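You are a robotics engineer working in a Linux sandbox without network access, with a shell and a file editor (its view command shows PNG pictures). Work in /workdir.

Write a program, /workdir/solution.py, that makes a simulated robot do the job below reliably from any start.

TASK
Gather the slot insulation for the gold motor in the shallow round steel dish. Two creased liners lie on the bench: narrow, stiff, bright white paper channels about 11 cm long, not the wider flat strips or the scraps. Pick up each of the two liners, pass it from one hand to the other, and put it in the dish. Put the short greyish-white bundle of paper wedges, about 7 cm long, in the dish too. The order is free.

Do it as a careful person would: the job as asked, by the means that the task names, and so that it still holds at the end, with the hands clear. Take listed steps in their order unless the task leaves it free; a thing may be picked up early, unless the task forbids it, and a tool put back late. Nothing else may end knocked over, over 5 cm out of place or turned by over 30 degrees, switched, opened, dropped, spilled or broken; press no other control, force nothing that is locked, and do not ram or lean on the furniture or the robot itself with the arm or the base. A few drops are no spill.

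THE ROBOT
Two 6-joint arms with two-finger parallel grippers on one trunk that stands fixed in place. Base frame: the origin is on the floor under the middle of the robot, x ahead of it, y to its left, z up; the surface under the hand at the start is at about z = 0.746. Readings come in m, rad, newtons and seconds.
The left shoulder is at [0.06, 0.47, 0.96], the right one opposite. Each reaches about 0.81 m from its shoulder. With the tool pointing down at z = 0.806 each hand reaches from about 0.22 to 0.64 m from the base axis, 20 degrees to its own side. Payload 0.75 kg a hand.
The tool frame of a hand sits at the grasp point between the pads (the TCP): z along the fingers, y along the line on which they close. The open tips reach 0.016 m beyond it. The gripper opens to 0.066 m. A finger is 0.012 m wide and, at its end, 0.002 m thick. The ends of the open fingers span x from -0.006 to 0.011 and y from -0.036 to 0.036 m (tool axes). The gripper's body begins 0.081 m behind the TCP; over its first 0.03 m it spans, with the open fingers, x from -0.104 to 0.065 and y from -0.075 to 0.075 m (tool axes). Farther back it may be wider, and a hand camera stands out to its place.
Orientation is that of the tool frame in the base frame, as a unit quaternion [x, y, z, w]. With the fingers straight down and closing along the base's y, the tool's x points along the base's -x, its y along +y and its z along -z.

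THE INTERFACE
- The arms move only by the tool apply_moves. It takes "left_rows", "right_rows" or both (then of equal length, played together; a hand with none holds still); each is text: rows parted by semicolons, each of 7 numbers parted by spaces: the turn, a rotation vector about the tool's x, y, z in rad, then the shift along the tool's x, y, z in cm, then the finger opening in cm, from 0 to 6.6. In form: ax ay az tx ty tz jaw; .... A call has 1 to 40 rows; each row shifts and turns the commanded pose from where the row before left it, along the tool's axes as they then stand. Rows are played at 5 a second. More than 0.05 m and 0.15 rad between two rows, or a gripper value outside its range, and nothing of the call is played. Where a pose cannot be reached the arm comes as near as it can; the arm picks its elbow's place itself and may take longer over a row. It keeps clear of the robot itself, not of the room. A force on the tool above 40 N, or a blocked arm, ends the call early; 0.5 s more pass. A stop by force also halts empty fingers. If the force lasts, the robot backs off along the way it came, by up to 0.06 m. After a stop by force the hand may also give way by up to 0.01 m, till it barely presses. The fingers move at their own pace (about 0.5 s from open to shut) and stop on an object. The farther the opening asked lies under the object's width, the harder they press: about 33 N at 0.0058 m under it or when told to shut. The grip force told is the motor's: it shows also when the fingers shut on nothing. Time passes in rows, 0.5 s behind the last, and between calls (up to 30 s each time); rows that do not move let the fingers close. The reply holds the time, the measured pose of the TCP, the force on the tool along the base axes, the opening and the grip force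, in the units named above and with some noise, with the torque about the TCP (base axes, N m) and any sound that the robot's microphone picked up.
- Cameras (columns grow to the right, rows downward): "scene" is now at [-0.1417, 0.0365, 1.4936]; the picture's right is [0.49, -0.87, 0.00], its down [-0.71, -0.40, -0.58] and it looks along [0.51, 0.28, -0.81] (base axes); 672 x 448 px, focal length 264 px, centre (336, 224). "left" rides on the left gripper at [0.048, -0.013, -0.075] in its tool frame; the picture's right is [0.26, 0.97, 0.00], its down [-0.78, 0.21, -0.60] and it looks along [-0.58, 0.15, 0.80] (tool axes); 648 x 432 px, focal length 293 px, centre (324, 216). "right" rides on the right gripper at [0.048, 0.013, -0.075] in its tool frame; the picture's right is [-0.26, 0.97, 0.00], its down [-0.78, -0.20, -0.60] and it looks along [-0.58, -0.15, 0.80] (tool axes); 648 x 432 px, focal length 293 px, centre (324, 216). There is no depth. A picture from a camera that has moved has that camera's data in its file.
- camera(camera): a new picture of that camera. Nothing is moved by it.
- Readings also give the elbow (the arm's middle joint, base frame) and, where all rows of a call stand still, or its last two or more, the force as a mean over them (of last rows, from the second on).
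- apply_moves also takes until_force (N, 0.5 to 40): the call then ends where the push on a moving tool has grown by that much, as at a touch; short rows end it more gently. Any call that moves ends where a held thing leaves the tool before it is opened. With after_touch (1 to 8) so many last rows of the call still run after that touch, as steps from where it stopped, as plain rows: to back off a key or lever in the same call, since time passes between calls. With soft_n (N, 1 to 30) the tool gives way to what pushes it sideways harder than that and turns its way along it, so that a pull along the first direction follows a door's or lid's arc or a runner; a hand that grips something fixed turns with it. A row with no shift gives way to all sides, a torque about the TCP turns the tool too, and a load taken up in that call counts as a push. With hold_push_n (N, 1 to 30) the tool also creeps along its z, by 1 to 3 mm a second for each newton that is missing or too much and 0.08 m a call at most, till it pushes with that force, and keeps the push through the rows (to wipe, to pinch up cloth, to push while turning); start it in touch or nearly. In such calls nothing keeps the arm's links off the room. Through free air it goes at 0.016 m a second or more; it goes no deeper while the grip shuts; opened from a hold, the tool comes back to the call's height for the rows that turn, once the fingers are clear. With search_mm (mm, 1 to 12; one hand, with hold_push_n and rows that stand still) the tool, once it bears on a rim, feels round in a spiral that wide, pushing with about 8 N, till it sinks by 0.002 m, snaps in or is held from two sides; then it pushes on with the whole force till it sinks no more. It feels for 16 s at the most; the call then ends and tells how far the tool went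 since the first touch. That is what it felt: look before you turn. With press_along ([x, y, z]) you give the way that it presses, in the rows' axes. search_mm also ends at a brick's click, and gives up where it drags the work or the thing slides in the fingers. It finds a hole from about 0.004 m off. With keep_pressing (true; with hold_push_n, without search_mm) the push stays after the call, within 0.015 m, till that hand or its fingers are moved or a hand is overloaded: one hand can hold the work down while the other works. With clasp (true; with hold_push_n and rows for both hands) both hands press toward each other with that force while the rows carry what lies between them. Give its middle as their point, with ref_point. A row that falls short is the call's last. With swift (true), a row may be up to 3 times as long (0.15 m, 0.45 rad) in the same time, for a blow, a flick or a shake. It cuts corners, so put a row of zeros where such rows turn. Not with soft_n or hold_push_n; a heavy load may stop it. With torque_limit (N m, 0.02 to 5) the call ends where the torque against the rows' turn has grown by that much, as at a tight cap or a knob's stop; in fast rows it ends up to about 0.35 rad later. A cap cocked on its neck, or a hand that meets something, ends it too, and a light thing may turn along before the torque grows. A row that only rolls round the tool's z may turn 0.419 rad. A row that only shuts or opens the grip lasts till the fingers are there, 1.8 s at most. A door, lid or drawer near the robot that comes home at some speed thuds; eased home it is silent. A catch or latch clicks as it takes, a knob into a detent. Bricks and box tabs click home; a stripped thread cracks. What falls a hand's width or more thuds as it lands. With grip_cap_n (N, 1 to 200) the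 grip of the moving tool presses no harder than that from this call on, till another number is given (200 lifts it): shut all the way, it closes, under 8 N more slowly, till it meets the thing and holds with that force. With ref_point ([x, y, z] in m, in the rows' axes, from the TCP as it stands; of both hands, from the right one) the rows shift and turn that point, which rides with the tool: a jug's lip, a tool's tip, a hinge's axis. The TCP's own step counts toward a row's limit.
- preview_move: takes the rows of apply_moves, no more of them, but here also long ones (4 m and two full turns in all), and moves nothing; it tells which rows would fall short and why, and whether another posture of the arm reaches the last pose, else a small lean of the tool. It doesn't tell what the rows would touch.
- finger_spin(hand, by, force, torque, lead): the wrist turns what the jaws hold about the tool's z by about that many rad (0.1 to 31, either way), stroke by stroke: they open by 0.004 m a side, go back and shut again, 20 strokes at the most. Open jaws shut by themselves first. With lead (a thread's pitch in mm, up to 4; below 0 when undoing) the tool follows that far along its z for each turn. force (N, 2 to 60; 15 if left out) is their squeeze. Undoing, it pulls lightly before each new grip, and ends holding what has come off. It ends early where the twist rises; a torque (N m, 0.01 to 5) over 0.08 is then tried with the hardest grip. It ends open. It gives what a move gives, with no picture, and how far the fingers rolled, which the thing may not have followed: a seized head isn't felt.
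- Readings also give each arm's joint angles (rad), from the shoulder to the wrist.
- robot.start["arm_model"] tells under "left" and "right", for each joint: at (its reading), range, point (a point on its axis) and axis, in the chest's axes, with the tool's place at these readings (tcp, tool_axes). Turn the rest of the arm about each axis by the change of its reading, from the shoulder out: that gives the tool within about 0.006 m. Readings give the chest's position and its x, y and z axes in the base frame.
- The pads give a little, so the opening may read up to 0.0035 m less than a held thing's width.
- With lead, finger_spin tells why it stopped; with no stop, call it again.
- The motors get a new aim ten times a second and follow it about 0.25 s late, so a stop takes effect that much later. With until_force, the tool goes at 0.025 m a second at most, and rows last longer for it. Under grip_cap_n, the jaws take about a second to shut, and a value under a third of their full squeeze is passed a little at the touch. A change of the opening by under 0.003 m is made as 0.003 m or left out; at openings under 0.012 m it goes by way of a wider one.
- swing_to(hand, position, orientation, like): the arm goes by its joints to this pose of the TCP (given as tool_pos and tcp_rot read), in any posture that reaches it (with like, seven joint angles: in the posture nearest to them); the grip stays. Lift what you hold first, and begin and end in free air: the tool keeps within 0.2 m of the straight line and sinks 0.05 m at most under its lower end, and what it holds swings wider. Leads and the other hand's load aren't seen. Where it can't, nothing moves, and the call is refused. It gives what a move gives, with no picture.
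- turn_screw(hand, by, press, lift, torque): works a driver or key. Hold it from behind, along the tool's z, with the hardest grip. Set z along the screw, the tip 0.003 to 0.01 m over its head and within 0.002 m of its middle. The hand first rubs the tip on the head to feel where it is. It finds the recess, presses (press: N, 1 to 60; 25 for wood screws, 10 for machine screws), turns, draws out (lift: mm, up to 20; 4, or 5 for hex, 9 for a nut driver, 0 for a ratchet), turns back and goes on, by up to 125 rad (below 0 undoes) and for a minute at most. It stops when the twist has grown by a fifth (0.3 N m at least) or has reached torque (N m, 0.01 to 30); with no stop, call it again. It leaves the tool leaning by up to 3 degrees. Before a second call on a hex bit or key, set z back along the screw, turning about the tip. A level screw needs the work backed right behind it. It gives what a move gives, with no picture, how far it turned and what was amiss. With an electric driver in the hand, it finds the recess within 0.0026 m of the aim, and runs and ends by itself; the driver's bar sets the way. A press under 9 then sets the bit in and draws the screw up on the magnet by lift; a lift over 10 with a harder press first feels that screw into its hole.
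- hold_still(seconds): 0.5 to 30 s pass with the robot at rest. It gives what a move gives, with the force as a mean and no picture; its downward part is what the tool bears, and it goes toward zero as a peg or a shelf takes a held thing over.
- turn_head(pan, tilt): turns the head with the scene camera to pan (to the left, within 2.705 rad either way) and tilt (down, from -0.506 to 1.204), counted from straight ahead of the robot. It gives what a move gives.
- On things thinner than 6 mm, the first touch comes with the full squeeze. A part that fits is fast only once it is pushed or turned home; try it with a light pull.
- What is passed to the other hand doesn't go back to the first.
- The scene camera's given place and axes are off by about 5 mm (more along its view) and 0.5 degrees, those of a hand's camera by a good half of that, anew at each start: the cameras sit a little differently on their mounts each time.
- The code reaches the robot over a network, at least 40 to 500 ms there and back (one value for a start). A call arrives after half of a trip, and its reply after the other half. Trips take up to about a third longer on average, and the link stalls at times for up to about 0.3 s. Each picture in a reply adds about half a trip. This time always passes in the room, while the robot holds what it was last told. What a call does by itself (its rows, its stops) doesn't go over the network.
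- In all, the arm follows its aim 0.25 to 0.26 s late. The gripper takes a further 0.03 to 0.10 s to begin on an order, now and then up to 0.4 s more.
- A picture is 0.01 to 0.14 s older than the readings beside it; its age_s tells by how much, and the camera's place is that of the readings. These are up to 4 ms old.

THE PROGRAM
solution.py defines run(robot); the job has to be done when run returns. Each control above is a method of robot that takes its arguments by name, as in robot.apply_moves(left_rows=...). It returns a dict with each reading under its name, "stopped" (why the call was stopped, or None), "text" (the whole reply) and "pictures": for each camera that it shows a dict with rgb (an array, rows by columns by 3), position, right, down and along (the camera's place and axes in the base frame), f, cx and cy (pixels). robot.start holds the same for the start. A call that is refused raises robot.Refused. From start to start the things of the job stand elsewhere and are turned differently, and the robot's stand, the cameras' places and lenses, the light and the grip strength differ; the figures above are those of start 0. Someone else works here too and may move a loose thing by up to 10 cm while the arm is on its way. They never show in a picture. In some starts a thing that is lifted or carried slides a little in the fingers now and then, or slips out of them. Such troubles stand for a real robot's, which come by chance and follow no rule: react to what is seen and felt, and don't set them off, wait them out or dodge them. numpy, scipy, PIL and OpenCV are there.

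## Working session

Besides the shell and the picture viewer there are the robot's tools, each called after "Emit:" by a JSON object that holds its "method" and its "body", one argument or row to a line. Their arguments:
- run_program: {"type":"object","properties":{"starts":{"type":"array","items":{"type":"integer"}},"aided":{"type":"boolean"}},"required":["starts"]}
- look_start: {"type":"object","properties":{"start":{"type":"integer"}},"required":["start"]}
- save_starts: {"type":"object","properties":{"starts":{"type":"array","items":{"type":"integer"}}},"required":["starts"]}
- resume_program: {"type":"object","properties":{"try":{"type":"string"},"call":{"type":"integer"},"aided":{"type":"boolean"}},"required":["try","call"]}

Start 0 reads:
time_s: 0.0
left_tool_pos: [0.3683, 0.1981, 1.0353]
left_tcp_rot: [0.001, 1.0, 0.004, -0.005]
left_ft_force: [-0.2, -0.7, 0.5]
left_ft_torque: [0.0, -0.02, 0.05]
left_grip_width: 0.066
left_grip_force: 0.1
left_joint angles: [0.723, 0.185, 0.0, 1.414, 0.002, 1.557, 0.721]
left_elbow: [0.1459, 0.395, 1.244]
right_tool_pos: [0.2736, -0.0975, 1.0767]
right_tcp_rot: [-0.001, 1.0, -0.004, -0.003]
right_ft_force: [0.0, 1.0, 2.0]
right_ft_torque: [-0.06, 0.04, 0.01]
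right_grip_width: 0.066
right_grip_force: 0.0
right_joint angles: [1.051, 0.258, 0.0, 1.173, 0.0, 1.721, 1.047]
right_elbow: [0.127, -0.3532, 1.235]
chest position: [-0.0002, -0.0002, 0.9601]
chest axes: [[1.0, -0.0002, 0.0], [0.0002, 1.0, 0.0], [0.0, 0.0, 1.0]]
head pan, tilt: [0.51, 0.949]
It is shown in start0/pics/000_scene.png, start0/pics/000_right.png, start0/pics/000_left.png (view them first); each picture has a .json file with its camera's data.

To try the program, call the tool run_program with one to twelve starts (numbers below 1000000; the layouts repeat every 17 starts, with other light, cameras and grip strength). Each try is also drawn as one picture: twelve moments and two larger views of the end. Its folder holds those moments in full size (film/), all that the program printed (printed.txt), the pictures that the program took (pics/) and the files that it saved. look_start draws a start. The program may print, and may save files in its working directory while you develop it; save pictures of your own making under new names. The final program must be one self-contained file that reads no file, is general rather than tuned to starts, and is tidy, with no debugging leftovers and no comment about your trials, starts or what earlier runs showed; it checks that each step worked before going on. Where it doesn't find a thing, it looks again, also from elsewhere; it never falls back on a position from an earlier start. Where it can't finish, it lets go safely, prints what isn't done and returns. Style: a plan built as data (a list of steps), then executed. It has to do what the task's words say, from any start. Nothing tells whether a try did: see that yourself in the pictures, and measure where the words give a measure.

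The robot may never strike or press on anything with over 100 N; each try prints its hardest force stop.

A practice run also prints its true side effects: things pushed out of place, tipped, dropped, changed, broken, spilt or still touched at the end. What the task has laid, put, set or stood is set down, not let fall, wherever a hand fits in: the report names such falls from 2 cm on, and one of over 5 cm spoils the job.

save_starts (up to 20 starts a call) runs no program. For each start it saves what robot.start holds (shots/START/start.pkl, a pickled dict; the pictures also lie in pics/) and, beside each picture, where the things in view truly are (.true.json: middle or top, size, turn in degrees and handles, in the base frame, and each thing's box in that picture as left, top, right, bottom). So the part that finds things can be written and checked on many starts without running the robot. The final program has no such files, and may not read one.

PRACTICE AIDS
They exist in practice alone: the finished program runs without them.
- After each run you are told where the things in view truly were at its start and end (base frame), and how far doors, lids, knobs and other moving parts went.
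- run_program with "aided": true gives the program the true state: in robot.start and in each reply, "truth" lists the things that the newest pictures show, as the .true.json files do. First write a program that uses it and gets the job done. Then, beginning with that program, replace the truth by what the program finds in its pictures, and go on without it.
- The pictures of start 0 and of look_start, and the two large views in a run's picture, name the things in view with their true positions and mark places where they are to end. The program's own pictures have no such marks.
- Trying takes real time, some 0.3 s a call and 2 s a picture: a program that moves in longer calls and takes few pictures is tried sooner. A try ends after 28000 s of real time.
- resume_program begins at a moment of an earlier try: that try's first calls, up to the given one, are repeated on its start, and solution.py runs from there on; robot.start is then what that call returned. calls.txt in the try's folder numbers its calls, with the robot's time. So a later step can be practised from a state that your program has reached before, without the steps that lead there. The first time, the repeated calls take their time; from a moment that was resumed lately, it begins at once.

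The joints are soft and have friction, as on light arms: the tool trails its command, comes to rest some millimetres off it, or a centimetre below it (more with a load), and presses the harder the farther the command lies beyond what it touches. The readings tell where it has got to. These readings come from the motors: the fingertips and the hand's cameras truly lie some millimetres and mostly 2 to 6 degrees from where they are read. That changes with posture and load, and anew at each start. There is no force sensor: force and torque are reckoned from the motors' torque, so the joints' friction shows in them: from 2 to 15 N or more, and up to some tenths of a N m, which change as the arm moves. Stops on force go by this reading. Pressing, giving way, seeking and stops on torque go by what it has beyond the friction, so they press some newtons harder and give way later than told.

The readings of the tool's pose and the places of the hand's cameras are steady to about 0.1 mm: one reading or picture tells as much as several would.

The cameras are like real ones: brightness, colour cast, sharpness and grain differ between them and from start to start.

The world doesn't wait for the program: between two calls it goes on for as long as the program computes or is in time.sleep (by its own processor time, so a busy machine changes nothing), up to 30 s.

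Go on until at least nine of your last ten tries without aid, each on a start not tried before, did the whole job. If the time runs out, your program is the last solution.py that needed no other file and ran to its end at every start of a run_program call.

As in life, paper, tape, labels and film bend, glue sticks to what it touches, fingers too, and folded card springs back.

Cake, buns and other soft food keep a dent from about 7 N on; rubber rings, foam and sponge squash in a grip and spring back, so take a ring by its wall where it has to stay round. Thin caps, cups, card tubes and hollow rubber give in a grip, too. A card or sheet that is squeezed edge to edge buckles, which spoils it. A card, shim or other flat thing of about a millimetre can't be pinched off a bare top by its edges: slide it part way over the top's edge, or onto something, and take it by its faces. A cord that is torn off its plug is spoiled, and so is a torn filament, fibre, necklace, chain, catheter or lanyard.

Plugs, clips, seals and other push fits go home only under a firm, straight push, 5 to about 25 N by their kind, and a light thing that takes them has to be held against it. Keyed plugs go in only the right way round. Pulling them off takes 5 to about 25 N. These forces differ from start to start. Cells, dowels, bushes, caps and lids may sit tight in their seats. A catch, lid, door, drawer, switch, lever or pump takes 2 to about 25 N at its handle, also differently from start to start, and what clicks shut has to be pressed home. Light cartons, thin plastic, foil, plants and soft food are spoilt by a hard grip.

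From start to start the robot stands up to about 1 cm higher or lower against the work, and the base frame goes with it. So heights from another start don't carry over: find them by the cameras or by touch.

```bash
cd /workdir; ls -laR . | head -50; cat start0/pics/*.json; nproc; free -g; python3 -c "import cv2, scipy, numpy; print(cv2.__version__, scipy.__version__, numpy.__version__)"; pip list 2>/dev/null
```

```text
.:
total 16
drwxr-xr-x  4 agent agent 4096 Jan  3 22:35 .
drwxr-xr-x 22 root  root  4096 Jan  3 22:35 ..
drwxr-xr-x  2 agent agent 4096 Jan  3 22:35 pics
drwxr-xr-x  3 agent agent 4096 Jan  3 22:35 start0

./pics:
total 8
drwxr-xr-x 2 agent agent 4096 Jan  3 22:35 .
drwxr-xr-x 4 agent agent 4096 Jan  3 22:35 ..

./start0:
total 12
drwxr-xr-x 3 agent agent 4096 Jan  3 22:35 .
drwxr-xr-x 4 agent agent 4096 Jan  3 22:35 ..
drwxr-xr-x 2 agent agent 4096 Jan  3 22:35 pics

./start0/pics:
total 1140
drwxr-xr-x 2 agent agent   4096 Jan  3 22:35 .
drwxr-xr-x 3 agent agent   4096 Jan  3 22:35 ..
-rw-r--r-- 1 agent agent    195 Jan  1  1970 000_left.json
-rw-r--r-- 1 agent agent 339135 Jan  1  1970 000_left.png
-rw-r--r-- 1 agent agent    201 Jan  1  1970 000_right.json
-rw-r--r-- 1 agent agent 333230 Jan  1  1970 000_right.png
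-rw-r--r-- 1 agent agent    199 Jan  1  1970 000_scene.json
-rw-r--r-- 1 agent agent 467587 Jan  1  1970 000_scene.png
{"position": [0.3209, 0.1842, 1.1111], "right": [-0.2558, 0.9667, 0.0114], "down": [0.7821, 0.2, 0.5901], "along": [0.5682, 0.1599, -0.8073], "f": 293.0, "cx": 324.0, "cy": 216.0, "age_s": 0.034}{"position": [0.2252, -0.0845, 1.1527], "right": [0.2525, 0.9676, -0.0105], "down": [0.7792, -0.1968, 0.5951], "along": [0.5738, -0.1584, -0.8035], "f": 293.0, "cx": 324.0, "cy": 216.0, "age_s": 0.048}{"position": [-0.1417, 0.0365, 1.4936], "right": [0.4874, -0.8732, 0.0], "down": [-0.7097, -0.3962, -0.5825], "along": [0.5087, 0.2839, -0.8128], "f": 264.2, "cx": 336.0, "cy": 224.0, "age_s": 0.038}2
               total        used        free      shared  buff/cache   available
Mem:               3           0           3           0           0           3
Swap:              0           0           0
4.12.0 1.16.1 2.3.5
```

View /workdir/start0/pics/000_scene.png

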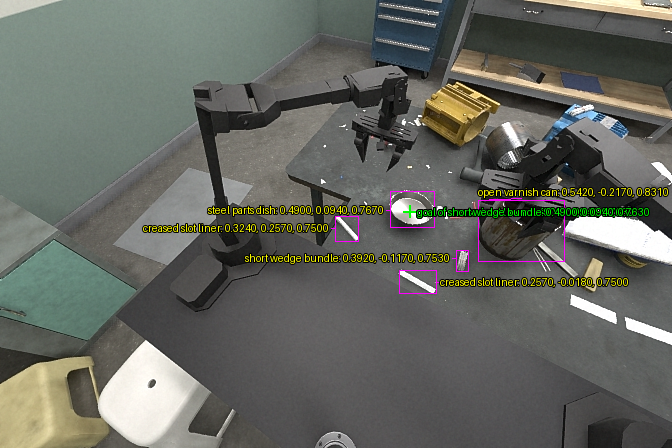

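View /workdir/start0/pics/000_right.png

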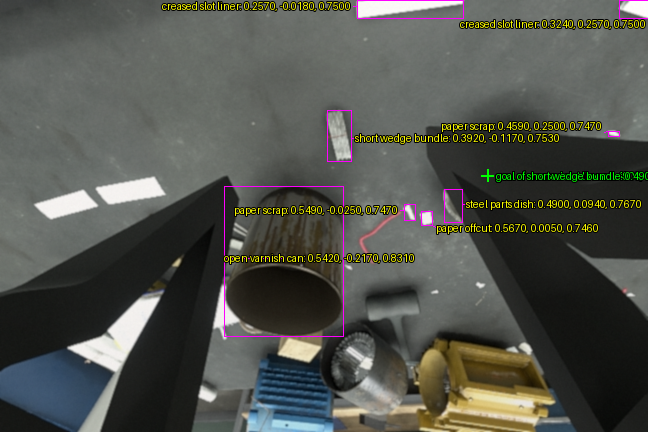

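View /workdir/start0/pics/000_left.png

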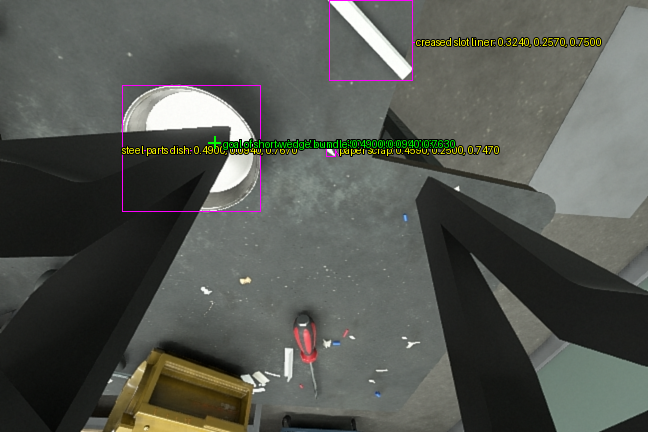

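Emit:
{"method": "save_starts", "body": {
  "starts": [0,1,2,3,4,5,6,7,8,9,10,11,12,13,14,15,16]
}}

```text
shots/0: start.pkl, pics/000_scene.true.json, pics/000_right.true.json, pics/000_left.true.json
shots/1: start.pkl, pics/000_scene.true.json, pics/000_right.true.json, pics/000_left.true.json
shots/2: start.pkl, pics/000_scene.true.json, pics/000_right.true.json, pics/000_left.true.json
shots/3: start.pkl, pics/000_scene.true.json, pics/000_right.true.json, pics/000_left.true.json
shots/4: start.pkl, pics/000_scene.true.json, pics/000_right.true.json, pics/000_left.true.json
shots/5: start.pkl, pics/000_scene.true.json, pics/000_right.true.json, pics/000_left.true.json
shots/6: start.pkl, pics/000_scene.true.json, pics/000_right.true.json, pics/000_left.true.json
shots/7: start.pkl, pics/000_scene.true.json, pics/000_right.true.json, pics/000_left.true.json
shots/8: start.pkl, pics/000_scene.true.json, pics/000_right.true.json, pics/000_left.true.json
shots/9: start.pkl, pics/000_scene.true.json, pics/000_right.true.json, pics/000_left.true.json
shots/10: start.pkl, pics/000_scene.true.json, pics/000_right.true.json, pics/000_left.true.json
shots/11: start.pkl, pics/000_scene.true.json, pics/000_right.true.json, pics/000_left.true.json
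shots/12: start.pkl, pics/000_scene.true.json, pics/000_right.true.json, pics/000_left.true.json
shots/13: start.pkl, pics/000_scene.true.json, pics/000_right.true.json, pics/000_left.true.json
shots/14: start.pkl, pics/000_scene.true.json, pics/000_right.true.json, pics/000_left.true.json
shots/15: start.pkl, pics/000_scene.true.json, pics/000_right.true.json, pics/000_left.true.json
shots/16: start.pkl, pics/000_scene.true.json, pics/000_right.true.json, pics/000_left.true.json
```

```bash
cd /workdir; ls shots/0 shots/0/pics; cat shots/0/pics/000_scene.true.json; echo; cat shots/0/pics/000_right.true.json; echo; python3 -c "
import pickle
d=pickle.load(open('shots/0/start.pkl','rb'))
for k,v in d.items():
    if k=='pictures':
        for c,p in v.items(): print(c,{a:(b if a!='rgb' else b.shape) for a,b in p.items()})
    else: print(k,repr(v))
"
```

```text
shots/0:
pics
start.pkl

shots/0/pics:
000_left.json
000_left.png
000_left.true.json
000_right.json
000_right.png
000_right.true.json
000_scene.json
000_scene.png
000_scene.true.json
{"time_s": 0.0, "things": [{"name": "creased slot liner", "centre": [0.324, 0.257, 0.75], "size": [0.015, 0.112, 0.008], "yaw": 155.0, "tilt": 0, "foot_top_z": [0.746, 0.754], "box": [335, 216, 358, 241]}, {"name": "steel parts dish", "centre": [0.49, 0.094, 0.767], "size": [0.15, 0.146, 0.042], "yaw": 98.0, "tilt": 0, "foot_top_z": [0.746, 0.788], "box": [390, 191, 434, 227]}, {"name": "creased slot liner", "centre": [0.257, -0.018, 0.75], "size": [0.015, 0.112, 0.008], "yaw": -5.0, "tilt": 0, "foot_top_z": [0.746, 0.754], "box": [399, 270, 436, 293]}, {"name": "short wedge bundle", "centre": [0.392, -0.117, 0.753], "size": [0.021, 0.014, 0.07], "yaw": 93.0, "tilt": 90, "foot_top_z": [0.746, 0.76], "box": [456, 250, 468, 271]}, {"name":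 "paper scrap", "centre": [0.459, 0.25, 0.747], "size": [0.016, 0.011, 0.002], "yaw": 93.0, "tilt": 0, "foot_top_z": [0.746, 0.748]}, {"name": "open varnish can", "centre": [0.542, -0.217, 0.831], "size": [0.157, 0.156, 0.17], "yaw": 113.0, "tilt": 0, "foot_top_z": [0.746, 0.916], "box": [478, 200, 564, 261]}, {"name": "paper offcut", "centre": [0.567, 0.005, 0.746], "corners": [[0.553, 0.01, 0.746], [0.556, -0.006, 0.746], [0.581, -0.001, 0.746], [0.578, 0.015, 0.746]], "top_z": 0.746, "own_corners": [[0.553, 0.01, 0.746], [0.556, -0.006, 0.746], [0.581, -0.001, 0.746], [0.578, 0.015, 0.746]], "lies_open": 1.0}, {"name": "paper scrap", "centre": [0.549, -0.025, 0.747], "size": [0.017, 0.034, 0.002], "yaw": 93.0, "tilt": 0, "foot_top_z": [0.746, 0.748]}]}
{"time_s": 0.0, "things": [{"name": "creased slot liner", "centre": [0.324, 0.257, 0.75], "size": [0.015, 0.112, 0.008], "yaw": 155.0, "tilt": 0, "foot_top_z": [0.746, 0.754], "box": [619, 0, 648, 18]}, {"name": "steel parts dish", "centre": [0.49, 0.094, 0.767], "size": [0.15, 0.146, 0.042], "yaw": 98.0, "tilt": 0, "foot_top_z": [0.746, 0.788], "box": [444, 189, 462, 222]}, {"name": "creased slot liner", "centre": [0.257, -0.018, 0.75], "size": [0.015, 0.112, 0.008], "yaw": -5.0, "tilt": 0, "foot_top_z": [0.746, 0.754], "box": [357, 0, 463, 18]}, {"name": "short wedge bundle", "centre": [0.392, -0.117, 0.753], "size": [0.021, 0.014, 0.07], "yaw": 93.0, "tilt": 90, "foot_top_z": [0.746, 0.76], "box": [327, 110, 351, 161]}, {"name": "paper scrap", "centre": [0.459, 0.25, 0.747], "size": [0.016, 0.011, 0.002], "yaw": 93.0, "tilt": 0, "foot_top_z": [0.746, 0.748], "box": [608, 131, 619, 136]}, {"name": "open varnish can", "centre": [0.542, -0.217, 0.831], "size": [0.157, 0.156, 0.17], "yaw": 113.0, "tilt": 0, "foot_top_z":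 [0.746, 0.916], "box": [224, 186, 343, 336]}, {"name": "paper offcut", "centre": [0.567, 0.005, 0.746], "corners": [[0.553, 0.01, 0.746], [0.556, -0.006, 0.746], [0.581, -0.001, 0.746], [0.578, 0.015, 0.746]], "top_z": 0.746, "own_corners": [[0.553, 0.01, 0.746], [0.556, -0.006, 0.746], [0.581, -0.001, 0.746], [0.578, 0.015, 0.746]], "lies_open": 1.0, "box": [421, 211, 432, 225]}, {"name": "paper scrap", "centre": [0.549, -0.025, 0.747], "size": [0.017, 0.034, 0.002], "yaw": 93.0, "tilt": 0, "foot_top_z": [0.746, 0.748], "box": [404, 204, 415, 220]}]}
stopped None
text 'time_s: 0.0\nleft_tool_pos: [0.3683, 0.1981, 1.0353]\nleft_tcp_rot: [0.001, 1.0, 0.004, -0.005]\nleft_ft_force: [-0.2, -0.7, 0.5]\nleft_ft_torque: [0.0, -0.02, 0.05]\nleft_grip_width: 0.066\nleft_grip_force: 0.1\nleft_joint angles: [0.723, 0.185, 0.0, 1.414, 0.002, 1.557, 0.721]\nleft_elbow: [0.1459, 0.395, 1.244]\nright_tool_pos: [0.2736, -0.0975, 1.0767]\nright_tcp_rot: [-0.001, 1.0, -0.004, -0.003]\nright_ft_force: [0.0, 1.0, 2.0]\nright_ft_torque: [-0.06, 0.04, 0.01]\nright_grip_width: 0.066\nright_grip_force: 0.0\nright_joint angles: [1.051, 0.258, 0.0, 1.173, 0.0, 1.721, 1.047]\nright_elbow: [0.127, -0.3532, 1.235]\nchest position: [-0.0002, -0.0002, 0.9601]\nchest axes: [[1.0, -0.0002, 0.0], [0.0002, 1.0, 0.0], [0.0, 0.0, 1.0]]\nhead pan, tilt: [0.51, 0.949]'
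time_s 0.0
left_tool_pos [0.3683, 0.1981, 1.0353]
left_tcp_rot [0.001, 1.0, 0.004, -0.005]
left_ft_force [-0.2, -0.7, 0.5]
left_ft_torque [0.0, -0.02, 0.05]
left_grip_width 0.066
left_grip_force 0.1
left_joint angles [0.723, 0.185, 0.0, 1.414, 0.002, 1.557, 0.721]
left_elbow [0.1459, 0.395, 1.244]
right_tool_pos [0.2736, -0.0975, 1.0767]
right_tcp_rot [-0.001, 1.0, -0.004, -0.003]
right_ft_force [0.0, 1.0, 2.0]
right_ft_torque [-0.06, 0.04, 0.01]
right_grip_width 0.066
right_grip_force 0.0
right_joint angles [1.051, 0.258, 0.0, 1.173, 0.0, 1.721, 1.047]
right_elbow [0.127, -0.3532, 1.235]
chest position [-0.0002, -0.0002, 0.9601]
chest axes [[1.0, -0.0002, 0.0], [0.0002, 1.0, 0.0], [0.0, 0.0, 1.0]]
head pan, tilt [0.51, 0.949]
scene {'position': array([-0.1417,  0.0365,  1.4936]), 'right': array([ 0.4874, -0.8732,  0.    ]), 'down': array([-0.7097, -0.3962, -0.5825]), 'along': array([ 0.5087,  0.2839, -0.8128]), 'f': 264.2, 'cx': 336.0, 'cy': 224.0, 'age_s': 0.038, 'rgb': (448, 672, 3)}
right {'position': array([ 0.2252, -0.0845,  1.1527]), 'right': array([ 0.2525,  0.9676, -0.0105]), 'down': array([ 0.7792, -0.1968,  0.5951]), 'along': array([ 0.5738, -0.1584, -0.8035]), 'f': 293.0, 'cx': 324.0, 'cy': 216.0, 'age_s': 0.048, 'rgb': (432, 648, 3)}
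left {'position': array([0.3209, 0.1842, 1.1111]), 'right': array([-0.2558,  0.9667,  0.0114]), 'down': array([0.7821, 0.2   , 0.5901]), 'along': array([ 0.5682,  0.1599, -0.8073]), 'f': 293.0, 'cx': 324.0, 'cy': 216.0, 'age_s': 0.034, 'rgb': (432, 648, 3)}
arm_model {'left': {'at': [0.72257, 0.1857, 0.0, 1.41407, 0.00105, 1.55683, 0.72012], 'range': [[-3.05433, 3.05433], [-1.81514, 1.22173], [0.0, 0.0], [0.03491, 3.10669], [-3.05433, 3.05433], [-1.8326, 2.19911], [-3.05433, 3.05433]], 'point': [[0.06, 0.47, -0.048], [0.06, 0.47, 0.0], [0.06, 0.47, 0.0], [0.1455, 0.3947, 0.2838], [0.2954, 0.2625, 0.278], [0.3704, 0.1964, 0.2751], [0.3692, 0.1973, 0.1704]], 'axis': [[0.0, 0.0, -1.0], [0.6613, 0.7501, 0.0], [0.0, 0.0, 0.0], [0.6613, 0.7501, 0.0], [-0.7498, 0.661, 0.029], [0.6613, 0.7502, -0.0011], [0.012, -0.0091, 0.9999]], 'slides': [False, False, False, False, False, False, False], 'tcp': [0.3681, 0.1982, 0.0754], 'tool_axes': [[-0.9999, 0.0016, 0.0112], [0.0017, 1.0, 0.0091], [-0.0112, 0.0091, -0.9999]]}, 'right': {'at': [1.05051, 0.25883, 0.0, 1.17286, 0.00035, 1.72107, 1.04772], 'range': [[-3.05433, 3.05433], [-1.81514, 1.22173], [0.0, 0.0], [0.03491, 3.10669], [-3.05433, 3.05433], [-1.8326, 2.19911], [-3.05433, 3.05433]], 'point': [[0.06, -0.47, -0.0481], [0.06, -0.47, 0.0], [0.06, -0.47, 0.0], [0.1268, -0.3534, 0.2748], [0.2253, -0.1816, 0.3025], [0.2745, -0.0956, 0.3164], [0.2739, -0.0966, 0.2116]], 'axis': [[0.0, 0.0, 1.0], [-0.8677, 0.4971, 0.0], [0.0, 0.0, 0.0], [-0.8677, 0.4971, 0.0], [0.4923, 0.8593, 0.1386], [-0.8677, 0.4971, 0.0003], [-0.0058, -0.0096, -0.9999]], 'slides': [False, False, False, False, False, False, False], 'tcp': [0.2734, -0.0975, 0.1166], 'tool_axes': [[-1.0, -0.002, 0.005], [-0.002, 1.0, -0.0096], [-0.005, -0.0096, -0.9999]]}}
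```

```bash
cd /workdir; cat > ls_truth.py <<'E'
import json,pickle,sys
for s in map(int,sys.argv[1:]):
    seen={}
    for c in ('scene','left','right'):
        for t in json.load(open(f'shots/{s}/pics/000_{c}.true.json'))['things']:
            seen.setdefault((t['name'],tuple(t['centre'])),[t,[]])[1].append(c[0] if 'box' in t else '-')
    d=pickle.load(open(f'shots/{s}/start.pkl','rb'))
    print('==',s,d['left_tool_pos'],d['right_tool_pos'],d['head pan, tilt'],d['pictures']['scene']['position'],[d['pictures'][c]['f'] for c in ('scene','left','right')],d['chest position'])
    for k,(t,c) in sorted(seen.items()):
        print('   ',t['name'],t['centre'],t.get('size'),t.get('yaw'),t.get('tilt'),t.get('foot_top_z'),''.join(c))
E
python3 ls_truth.py $(seq 0 16)
python3 -c "
from PIL import Image
for g in range(3):
    im=Image.new('RGB',(672*2,448*3))
    for i in range(6):
        s=g*6+i
        if s<17: im.paste(Image.open(f'shots/{s}/pics/000_scene.png'),(672*(i%2),448*(i//2)))
    im.save(f'pics/m{g}.png')
"
```

```text
== 0 [0.3683, 0.1981, 1.0353] [0.2736, -0.0975, 1.0767] [0.51, 0.949] [-0.1417  0.0365  1.4936] [264.2, 293.0, 293.0] [-0.0002, -0.0002, 0.9601]
    creased slot liner [0.257, -0.018, 0.75] [0.015, 0.112, 0.008] -5.0 0 [0.746, 0.754] s-r
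    creased slot liner [0.324, 0.257, 0.75] [0.015, 0.112, 0.008] 155.0 0 [0.746, 0.754] slr
    open varnish can [0.542, -0.217, 0.831] [0.157, 0.156, 0.17] 113.0 0 [0.746, 0.916] s-r
    paper offcut [0.567, 0.005, 0.746] None None None None --r
    paper scrap [0.459, 0.25, 0.747] [0.016, 0.011, 0.002] 93.0 0 [0.746, 0.748] -lr
    paper scrap [0.549, -0.025, 0.747] [0.017, 0.034, 0.002] 93.0 0 [0.746, 0.748] --r
    short wedge bundle [0.392, -0.117, 0.753] [0.021, 0.014, 0.07] 93.0 90 [0.746, 0.76] s-r
    steel parts dish [0.49, 0.094, 0.767] [0.15, 0.146, 0.042] 98.0 0 [0.746, 0.788] slr
== 1 [0.3471, 0.0688, 1.0111] [0.3645, -0.2057, 1.0391] [-0.346, 0.874] [-0.1325 -0.0269  1.4992] [341.3, 293.0, 293.0] [0.0001, 0.0001, 0.9601]
    creased slot liner [0.292, -0.048, 0.746] [0.015, 0.112, 0.008] -61.0 0 [0.742, 0.75] sl-
    creased slot liner [0.387, 0.096, 0.746] [0.015, 0.112, 0.008] -20.0 0 [0.742, 0.75] slr
    flat steel bar [0.569, -0.47, 0.747] [0.024, 0.27, 0.011] 137.0 0 [0.742, 0.753] s-r
    open varnish can [0.547, -0.364, 0.827] [0.157, 0.156, 0.17] 103.0 0 [0.742, 0.912] s-r
    paper offcut [0.608, -0.149, 0.742] None None None None s-r
    paper scrap [0.541, 0.111, 0.743] [0.016, 0.011, 0.002] 83.0 0 [0.742, 0.744] --r
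    paper scrap [0.585, -0.175, 0.743] [0.017, 0.034, 0.002] 83.0 0 [0.742, 0.744] --r
    paper scrap [0.586, 0.3, 0.743] [0.024, 0.02, 0.002] 83.0 0 [0.742, 0.744] -l-
    red wire offcut [0.629, -0.233, 0.744] [0.079, 0.116, 0.004] 83.0 0 [0.742, 0.746] s-r
    short wedge bundle [0.415, -0.241, 0.749] [0.021, 0.014, 0.07] 83.0 90 [0.742, 0.756] slr
    steel parts dish [0.531, -0.024, 0.763] [0.15, 0.146, 0.042] -94.0 0 [0.742, 0.784] slr
    white wire offcut [0.508, -0.481, 0.743] [0.051, 0.078, 0.003] 83.0 0 [0.742, 0.745] s-r
== 2 [0.2618, 0.126, 1.0972] [0.3133, -0.1657, 1.0957] [0.188, 1.021] [-0.138   0.0132  1.4884] [292.9, 293.0, 293.0] [-0.0, 0.0001, 0.9601]
    creased slot liner [0.376, -0.127, 0.761] [0.015, 0.112, 0.008] 63.0 0 [0.757, 0.765] slr
    creased slot liner [0.396, 0.18, 0.761] [0.015, 0.112, 0.008] -52.0 0 [0.757, 0.765] slr
    open varnish can [0.621, -0.25, 0.842] [0.157, 0.156, 0.17] 110.0 0 [0.757, 0.927] slr
    short wedge bundle [0.477, -0.143, 0.764] [0.021, 0.014, 0.07] 90.0 90 [0.757, 0.771] s-r
    steel parts dish [0.577, 0.087, 0.778] [0.15, 0.146, 0.042] 102.0 0 [0.757, 0.799] sl-
== 3 [0.3447, 0.2374, 1.0212] [0.3401, -0.0982, 1.0122] [0.428, 0.876] [-0.135   0.0329  1.4992] [320.9, 293.0, 293.0] [-0.0002, 0.0001, 0.96]
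    creased slot liner [0.352, 0.055, 0.761] [0.015, 0.112, 0.008] -82.0 0 [0.757, 0.765] slr
    creased slot liner [0.357, 0.262, 0.761] [0.015, 0.112, 0.008] -147.0 0 [0.757, 0.765] sl-
    flat steel bar [0.595, -0.328, 0.763] [0.024, 0.27, 0.011] 143.0 0 [0.757, 0.768] s--
    open varnish can [0.563, -0.225, 0.842] [0.157, 0.156, 0.17] 109.0 0 [0.757, 0.927] s-r
    paper offcut [0.603, -0.005, 0.758] None None None None s-r
    paper scrap [0.539, 0.44, 0.759] [0.024, 0.02, 0.002] 89.0 0 [0.757, 0.76] -l-
    paper scrap [0.583, -0.033, 0.758] [0.017, 0.034, 0.002] 89.0 0 [0.757, 0.759] --r
    red wire offcut [0.633, -0.086, 0.759] [0.079, 0.116, 0.004] 89.0 0 [0.757, 0.761] s-r
    short wedge bundle [0.42, -0.115, 0.764] [0.021, 0.014, 0.07] 89.0 90 [0.757, 0.771] s-r
    steel parts dish [0.52, 0.125, 0.778] [0.15, 0.146, 0.042] -10.0 0 [0.757, 0.799] slr
    white wire offcut [0.535, -0.345, 0.759] [0.051, 0.078, 0.003] 89.0 0 [0.757, 0.761] s--
== 4 [0.324, 0.1432, 1.0169] [0.4076, -0.2195, 0.9932] [0.265, 0.997] [-0.1377  0.0188  1.4901] [288.4, 293.0, 293.0] [-0.0, 0.0001, 0.96]
    cotton tape bobbin [0.739, -0.39, 0.777] [0.074, 0.136, 0.072] 51.0 0 [0.741, 0.813] --r
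    creased slot liner [0.238, -0.048, 0.745] [0.015, 0.112, 0.008] 77.0 0 [0.741, 0.748] s--
    creased slot liner [0.241, 0.123, 0.745] [0.015, 0.112, 0.008] -5.0 0 [0.741, 0.748] s--
    flat liner blank [0.458, -0.537, 0.741] None None None None s-r
    flat steel bar [0.617, -0.378, 0.746] [0.024, 0.27, 0.011] 145.0 0 [0.741, 0.752] s-r
    open varnish can [0.58, -0.276, 0.826] [0.157, 0.156, 0.17] 111.0 0 [0.741, 0.911] s-r
    red wire offcut [0.643, -0.135, 0.743] [0.079, 0.116, 0.004] 91.0 0 [0.741, 0.744] s-r
    short wedge bundle [0.432, -0.173, 0.748] [0.021, 0.014, 0.07] 91.0 90 [0.741, 0.755] slr
    steel parts dish [0.473, 0.001, 0.762] [0.15, 0.146, 0.042] 161.0 0 [0.741, 0.783] slr
    white wire offcut [0.558, -0.397, 0.742] [0.051, 0.078, 0.003] 91.0 0 [0.741, 0.744] s-r
    wooden tamping stick [0.57, -0.532, 0.748] [0.037, 0.125, 0.014] 76.0 0 [0.741, 0.755] s-r
== 5 [0.3453, 0.0792, 0.9865] [0.2968, -0.1936, 1.1174] [0.248, 0.782] [-0.1256  0.0205  1.5068] [285.2, 293.0, 293.0] [-0.0001, -0.0002, 0.9602]
    creased slot liner [0.352, -0.142, 0.764] [0.015, 0.112, 0.008] -137.0 0 [0.76, 0.768] slr
    creased slot liner [0.407, 0.019, 0.764] [0.015, 0.112, 0.008] -64.0 0 [0.76, 0.768] slr
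    short wedge bundle [0.563, -0.22, 0.767] [0.021, 0.014, 0.07] 95.0 90 [0.76, 0.774] s-r
    steel parts dish [0.578, -0.018, 0.781] [0.15, 0.146, 0.042] -92.0 0 [0.76, 0.802] slr
== 6 [0.3219, 0.1493, 1.0292] [0.34, -0.0977, 0.9827] [-0.042, 0.794] [-0.1236 -0.0035  1.5058] [305.0, 293.0, 293.0] [-0.0, -0.0003, 0.9598]
    creased slot liner [0.35, 0.123, 0.759] [0.015, 0.112, 0.008] 68.0 0 [0.755, 0.763] slr
    creased slot liner [0.357, 0.055, 0.759] [0.015, 0.112, 0.008] 90.0 0 [0.755, 0.763] slr
    open varnish can [0.663, -0.288, 0.84] [0.157, 0.156, 0.17] 107.0 0 [0.755, 0.925] slr
    paper offcut [0.71, -0.07, 0.756] None None None None --r
    paper scrap [0.689, -0.097, 0.756] [0.017, 0.034, 0.002] 87.0 0 [0.755, 0.757] --r
    short wedge bundle [0.524, -0.173, 0.762] [0.021, 0.014, 0.07] 87.0 90 [0.755, 0.769] s-r
    steel parts dish [0.535, 0.083, 0.776] [0.15, 0.146, 0.042] -19.0 0 [0.755, 0.797] slr
== 7 [0.2869, -0.0373, 0.9673] [0.367, -0.4364, 1.0884] [-0.581, 1.089] [-0.1522 -0.036   1.4837] [263.1, 293.0, 293.0] [0.0, -0.0001, 0.96]
    creased slot liner [0.25, -0.297, 0.745] [0.015, 0.112, 0.008] -60.0 0 [0.741, 0.749] sl-
    creased slot liner [0.32, -0.091, 0.745] [0.015, 0.112, 0.008] -97.0 0 [0.741, 0.749] sl-
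    flat steel bar [0.252, -0.693, 0.747] [0.024, 0.27, 0.011] 101.0 0 [0.741, 0.752] s--
    open varnish can [0.296, -0.594, 0.827] [0.157, 0.156, 0.17] 68.0 0 [0.741, 0.912] s-r
    paper offcut [0.471, -0.455, 0.742] None None None None --r
    paper scrap [0.438, -0.463, 0.742] [0.017, 0.034, 0.002] 48.0 0 [0.741, 0.743] --r
    red wire offcut [0.44, -0.536, 0.743] [0.079, 0.116, 0.004] 48.0 0 [0.741, 0.745] s-r
    short wedge bundle [0.262, -0.417, 0.748] [0.021, 0.014, 0.07] 48.0 90 [0.741, 0.755] s--
    steel parts dish [0.505, -0.304, 0.762] [0.15, 0.146, 0.042] 118.0 0 [0.741, 0.784] slr
== 8 [0.3335, 0.1213, 1.0207] [0.3347, -0.117, 1.009] [-0.017, 0.773] [-1.2260e-01 -1.5000e-03  1.5076e+00] [299.4, 293.0, 293.0] [0.0001, 0.0, 0.9602]
    creased slot liner [0.33, 0.14, 0.756] [0.015, 0.112, 0.008] -111.0 0 [0.752, 0.76] slr
    creased slot liner [0.38, 0.046, 0.756] [0.015, 0.112, 0.008] 88.0 0 [0.752, 0.76] slr
    open varnish can [0.638, -0.26, 0.837] [0.157, 0.156, 0.17] 106.0 0 [0.752, 0.922] slr
    paper offcut [0.689, -0.043, 0.752] None None None None -lr
    paper scrap [0.667, -0.07, 0.753] [0.017, 0.034, 0.002] 86.0 0 [0.752, 0.754] --r
    short wedge bundle [0.501, -0.143, 0.759] [0.021, 0.014, 0.07] 86.0 90 [0.752, 0.766] slr
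    steel parts dish [0.558, -0.027, 0.773] [0.15, 0.146, 0.042] -106.0 0 [0.752, 0.794] slr
== 9 [0.2713, 0.1032, 1.0728] [0.2717, -0.1009, 1.0611] [-0.106, 1.066] [-0.1402 -0.0071  1.4852] [278.4, 293.0, 293.0] [0.0001, -0.0001, 0.9601]
    creased slot liner [0.26, -0.029, 0.75] [0.015, 0.112, 0.008] 60.0 0 [0.746, 0.754] slr
    creased slot liner [0.423, 0.225, 0.75] [0.015, 0.112, 0.008] -116.0 0 [0.746, 0.754] slr
    open varnish can [0.564, -0.247, 0.832] [0.157, 0.156, 0.17] 109.0 0 [0.746, 0.917] slr
    paper scrap [0.585, -0.056, 0.747] [0.017, 0.034, 0.002] 89.0 0 [0.746, 0.748] --r
    short wedge bundle [0.422, -0.137, 0.753] [0.021, 0.014, 0.07] 89.0 90 [0.746, 0.76] slr
    steel parts dish [0.43, 0.014, 0.767] [0.15, 0.146, 0.042] 16.0 0 [0.746, 0.788] slr
== 10 [0.3288, 0.133, 1.0291] [0.3242, -0.1426, 1.0435] [0.312, 0.873] [-0.1315  0.0243  1.4995] [323.3, 293.0, 293.0] [0.0, -0.0001, 0.9601]
    creased slot liner [0.391, -0.024, 0.747] [0.015, 0.112, 0.008] -110.0 0 [0.743, 0.751] slr
    creased slot liner [0.402, 0.172, 0.747] [0.015, 0.112, 0.008] -133.0 0 [0.743, 0.751] slr
    open varnish can [0.555, -0.343, 0.828] [0.157, 0.156, 0.17] 104.0 0 [0.743, 0.913] s-r
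    paper offcut [0.615, -0.128, 0.744] None None None None --r
    paper scrap [0.591, 0.321, 0.745] [0.024, 0.02, 0.002] 84.0 0 [0.743, 0.746] -l-
    paper scrap [0.593, -0.154, 0.744] [0.017, 0.034, 0.002] 84.0 0 [0.743, 0.745] --r
    red wire offcut [0.637, -0.211, 0.745] [0.079, 0.116, 0.004] 84.0 0 [0.743, 0.747] s-r
    short wedge bundle [0.423, -0.22, 0.75] [0.021, 0.014, 0.07] 84.0 90 [0.743, 0.757] s-r
    steel parts dish [0.571, -0.04, 0.764] [0.15, 0.146, 0.042] 60.0 0 [0.743, 0.785] s-r
== 11 [0.345, 0.0803, 1.0244] [0.319, -0.1532, 1.0212] [0.33, 0.96] [-0.1368  0.024   1.4928] [275.7, 293.0, 293.0] [0.0, 0.0, 0.96]
    creased slot liner [0.34, 0.025, 0.757] [0.015, 0.112, 0.008] -138.0 0 [0.754, 0.761] slr
    creased slot liner [0.498, 0.074, 0.757] [0.015, 0.112, 0.008] 101.0 0 [0.754, 0.761] slr
    open varnish can [0.652, -0.317, 0.839] [0.157, 0.156, 0.17] 105.0 0 [0.754, 0.924] slr
    paper scrap [0.685, -0.127, 0.754] [0.017, 0.034, 0.002] 85.0 0 [0.754, 0.755] --r
    short wedge bundle [0.517, -0.197, 0.761] [0.021, 0.014, 0.07] 85.0 90 [0.754, 0.768] slr
    steel parts dish [0.581, -0.058, 0.775] [0.15, 0.146, 0.042] 80.0 0 [0.754, 0.796] slr
== 12 [0.3494, 0.053, 0.9682] [0.4096, -0.2936, 1.0487] [-0.375, 1.018] [-0.1415 -0.0258  1.4885] [286.2, 293.0, 293.0] [0.0001, 0.0, 0.96]
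    creased slot liner [0.279, -0.102, 0.746] [0.015, 0.112, 0.008] 163.0 0 [0.742, 0.75] s--
    creased slot liner [0.3, 0.048, 0.746] [0.015, 0.112, 0.008] 12.0 0 [0.742, 0.75] sl-
    flat liner blank [0.508, -0.543, 0.743] None None None None s-r
    flat steel bar [0.669, -0.386, 0.748] [0.024, 0.27, 0.011] 145.0 0 [0.742, 0.753] s-r
    open varnish can [0.633, -0.283, 0.827] [0.157, 0.156, 0.17] 111.0 0 [0.742, 0.912] slr
    paper offcut [0.666, -0.063, 0.743] None None None None -l-
    paper scrap [0.647, -0.091, 0.743] [0.017, 0.034, 0.002] 91.0 0 [0.742, 0.744] -l-
    red wire offcut [0.698, -0.142, 0.744] [0.079, 0.116, 0.004] 91.0 0 [0.742, 0.746] s-r
    short wedge bundle [0.486, -0.178, 0.749] [0.021, 0.014, 0.07] 91.0 90 [0.742, 0.756] s-r
    steel parts dish [0.51, -0.028, 0.763] [0.15, 0.146, 0.042] 91.0 0 [0.742, 0.784] slr
    white wire offcut [0.61, -0.404, 0.744] [0.051, 0.078, 0.003] 91.0 0 [0.742, 0.745] s-r
    wooden tamping stick [0.62, -0.538, 0.749] [0.037, 0.125, 0.014] 75.0 0 [0.742, 0.756] s--
== 13 [0.3072, 0.1763, 1.0672] [0.3364, -0.1106, 0.9809] [0.354, 1.014] [-0.1407  0.0245  1.4888] [305.2, 293.0, 293.0] [-0.0, -0.0001, 0.96]
    creased slot liner [0.335, 0.02, 0.758] [0.015, 0.112, 0.008] -174.0 0 [0.754, 0.762] slr
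    creased slot liner [0.407, 0.206, 0.758] [0.015, 0.112, 0.008] -151.0 0 [0.754, 0.762] slr
    flat steel bar [0.649, -0.322, 0.759] [0.024, 0.27, 0.011] 149.0 0 [0.754, 0.765] slr
    open varnish can [0.605, -0.223, 0.839] [0.157, 0.156, 0.17] 116.0 0 [0.754, 0.924] slr
    paper offcut [0.619, 0.0, 0.754] None None None None s-r
    paper scrap [0.602, -0.03, 0.755] [0.017, 0.034, 0.002] 96.0 0 [0.754, 0.756] --r
    red wire offcut [0.658, -0.077, 0.756] [0.079, 0.116, 0.004] 96.0 0 [0.754, 0.758] --r
    short wedge bundle [0.45, -0.131, 0.761] [0.021, 0.014, 0.07] 96.0 90 [0.754, 0.768] slr
    steel parts dish [0.482, 0.043, 0.775] [0.15, 0.146, 0.042] 169.0 0 [0.754, 0.796] slr
    white wire offcut [0.592, -0.345, 0.755] [0.051, 0.078, 0.003] 96.0 0 [0.754, 0.757] s-r
== 14 [0.3829, 0.2241, 1.0467] [0.3801, -0.1744, 0.9945] [-0.173, 0.874] [-0.1291 -0.0135  1.4992] [334.7, 293.0, 293.0] [-0.0001, 0.0001, 0.9601]
    creased slot liner [0.256, 0.035, 0.751] [0.015, 0.112, 0.008] -124.0 0 [0.747, 0.755] s--
    creased slot liner [0.353, 0.166, 0.751] [0.015, 0.112, 0.008] 133.0 0 [0.747, 0.755] sl-
    flat liner blank [0.478, -0.481, 0.748] None None None None s-r
    flat steel bar [0.646, -0.332, 0.753] [0.024, 0.27, 0.011] 142.0 0 [0.747, 0.758] s-r
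    open varnish can [0.614, -0.228, 0.832] [0.157, 0.156, 0.17] 108.0 0 [0.747, 0.917] s-r
    paper scrap [0.599, 0.437, 0.748] [0.024, 0.02, 0.002] 88.0 0 [0.747, 0.75] -l-
    paper scrap [0.637, -0.037, 0.748] [0.017, 0.034, 0.002] 88.0 0 [0.747, 0.749] --r
    red wire offcut [0.686, -0.09, 0.749] [0.079, 0.116, 0.004] 88.0 0 [0.747, 0.751] s-r
    short wedge bundle [0.473, -0.116, 0.754] [0.021, 0.014, 0.07] 88.0 90 [0.747, 0.761] s-r
    steel parts dish [0.543, 0.04, 0.768] [0.15, 0.146, 0.042] 87.0 0 [0.747, 0.789] slr
    white wire offcut [0.586, -0.348, 0.749] [0.051, 0.078, 0.003] 88.0 0 [0.747, 0.75] s-r
    wooden tamping stick [0.59, -0.482, 0.754] [0.037, 0.125, 0.014] 73.0 0 [0.747, 0.761] s-r
== 15 [0.2658, 0.1179, 1.0712] [0.3866, -0.1588, 0.9675] [-0.253, 0.756] [-0.1245 -0.0214  1.509 ] [254.8, 293.0, 293.0] [0.0001, 0.0001, 0.9601]
    creased slot liner [0.355, -0.057, 0.744] [0.015, 0.112, 0.008] -160.0 0 [0.74, 0.748] slr
    creased slot liner [0.39, 0.185, 0.744] [0.015, 0.112, 0.008] -120.0 0 [0.74, 0.748] sl-
    flat liner blank [0.515, -0.524, 0.741] None None None None s-r
    flat steel bar [0.665, -0.357, 0.746] [0.024, 0.27, 0.011] 148.0 0 [0.74, 0.751] s-r
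    open varnish can [0.623, -0.257, 0.825] [0.157, 0.156, 0.17] 114.0 0 [0.74, 0.91] slr
    paper offcut [0.641, -0.035, 0.741] None None None None -lr
    paper scrap [0.624, -0.065, 0.741] [0.017, 0.034, 0.002] 94.0 0 [0.74, 0.742] --r
    red wire offcut [0.679, -0.113, 0.742] [0.079, 0.116, 0.004] 94.0 0 [0.74, 0.744] --r
    short wedge bundle [0.47, -0.162, 0.747] [0.021, 0.014, 0.07] 94.0 90 [0.74, 0.754] slr
    steel parts dish [0.499, 0.003, 0.761] [0.15, 0.146, 0.042] -26.0 0 [0.74, 0.782] slr
    white wire offcut [0.607, -0.379, 0.742] [0.051, 0.078, 0.003] 94.0 0 [0.74, 0.743] s--
== 16 [0.3476, 0.2324, 1.007] [0.3391, -0.1024, 1.0252] [0.309, 0.88] [-0.1319  0.024   1.4989] [309.9, 293.0, 293.0] [-0.0, -0.0001, 0.96]
    creased slot liner [0.297, 0.057, 0.747] [0.015, 0.112, 0.008] -148.0 0 [0.743, 0.751] s-r
    creased slot liner [0.439, 0.219, 0.747] [0.015, 0.112, 0.008] 49.0 0 [0.743, 0.751] slr
    open varnish can [0.648, -0.212, 0.828] [0.157, 0.156, 0.17] 115.0 0 [0.743, 0.913] s-r
    paper offcut [0.663, 0.011, 0.743] None None None None --r
    paper scrap [0.549, 0.446, 0.744] [0.024, 0.02, 0.002] 95.0 0 [0.743, 0.745] -l-
    paper scrap [0.646, -0.019, 0.744] [0.017, 0.034, 0.002] 95.0 0 [0.743, 0.745] --r
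    short wedge bundle [0.494, -0.119, 0.75] [0.021, 0.014, 0.07] 95.0 90 [0.743, 0.757] s-r
    steel parts dish [0.466, 0.038, 0.764] [0.15, 0.146, 0.042] 32.0 0 [0.743, 0.785] slr
```

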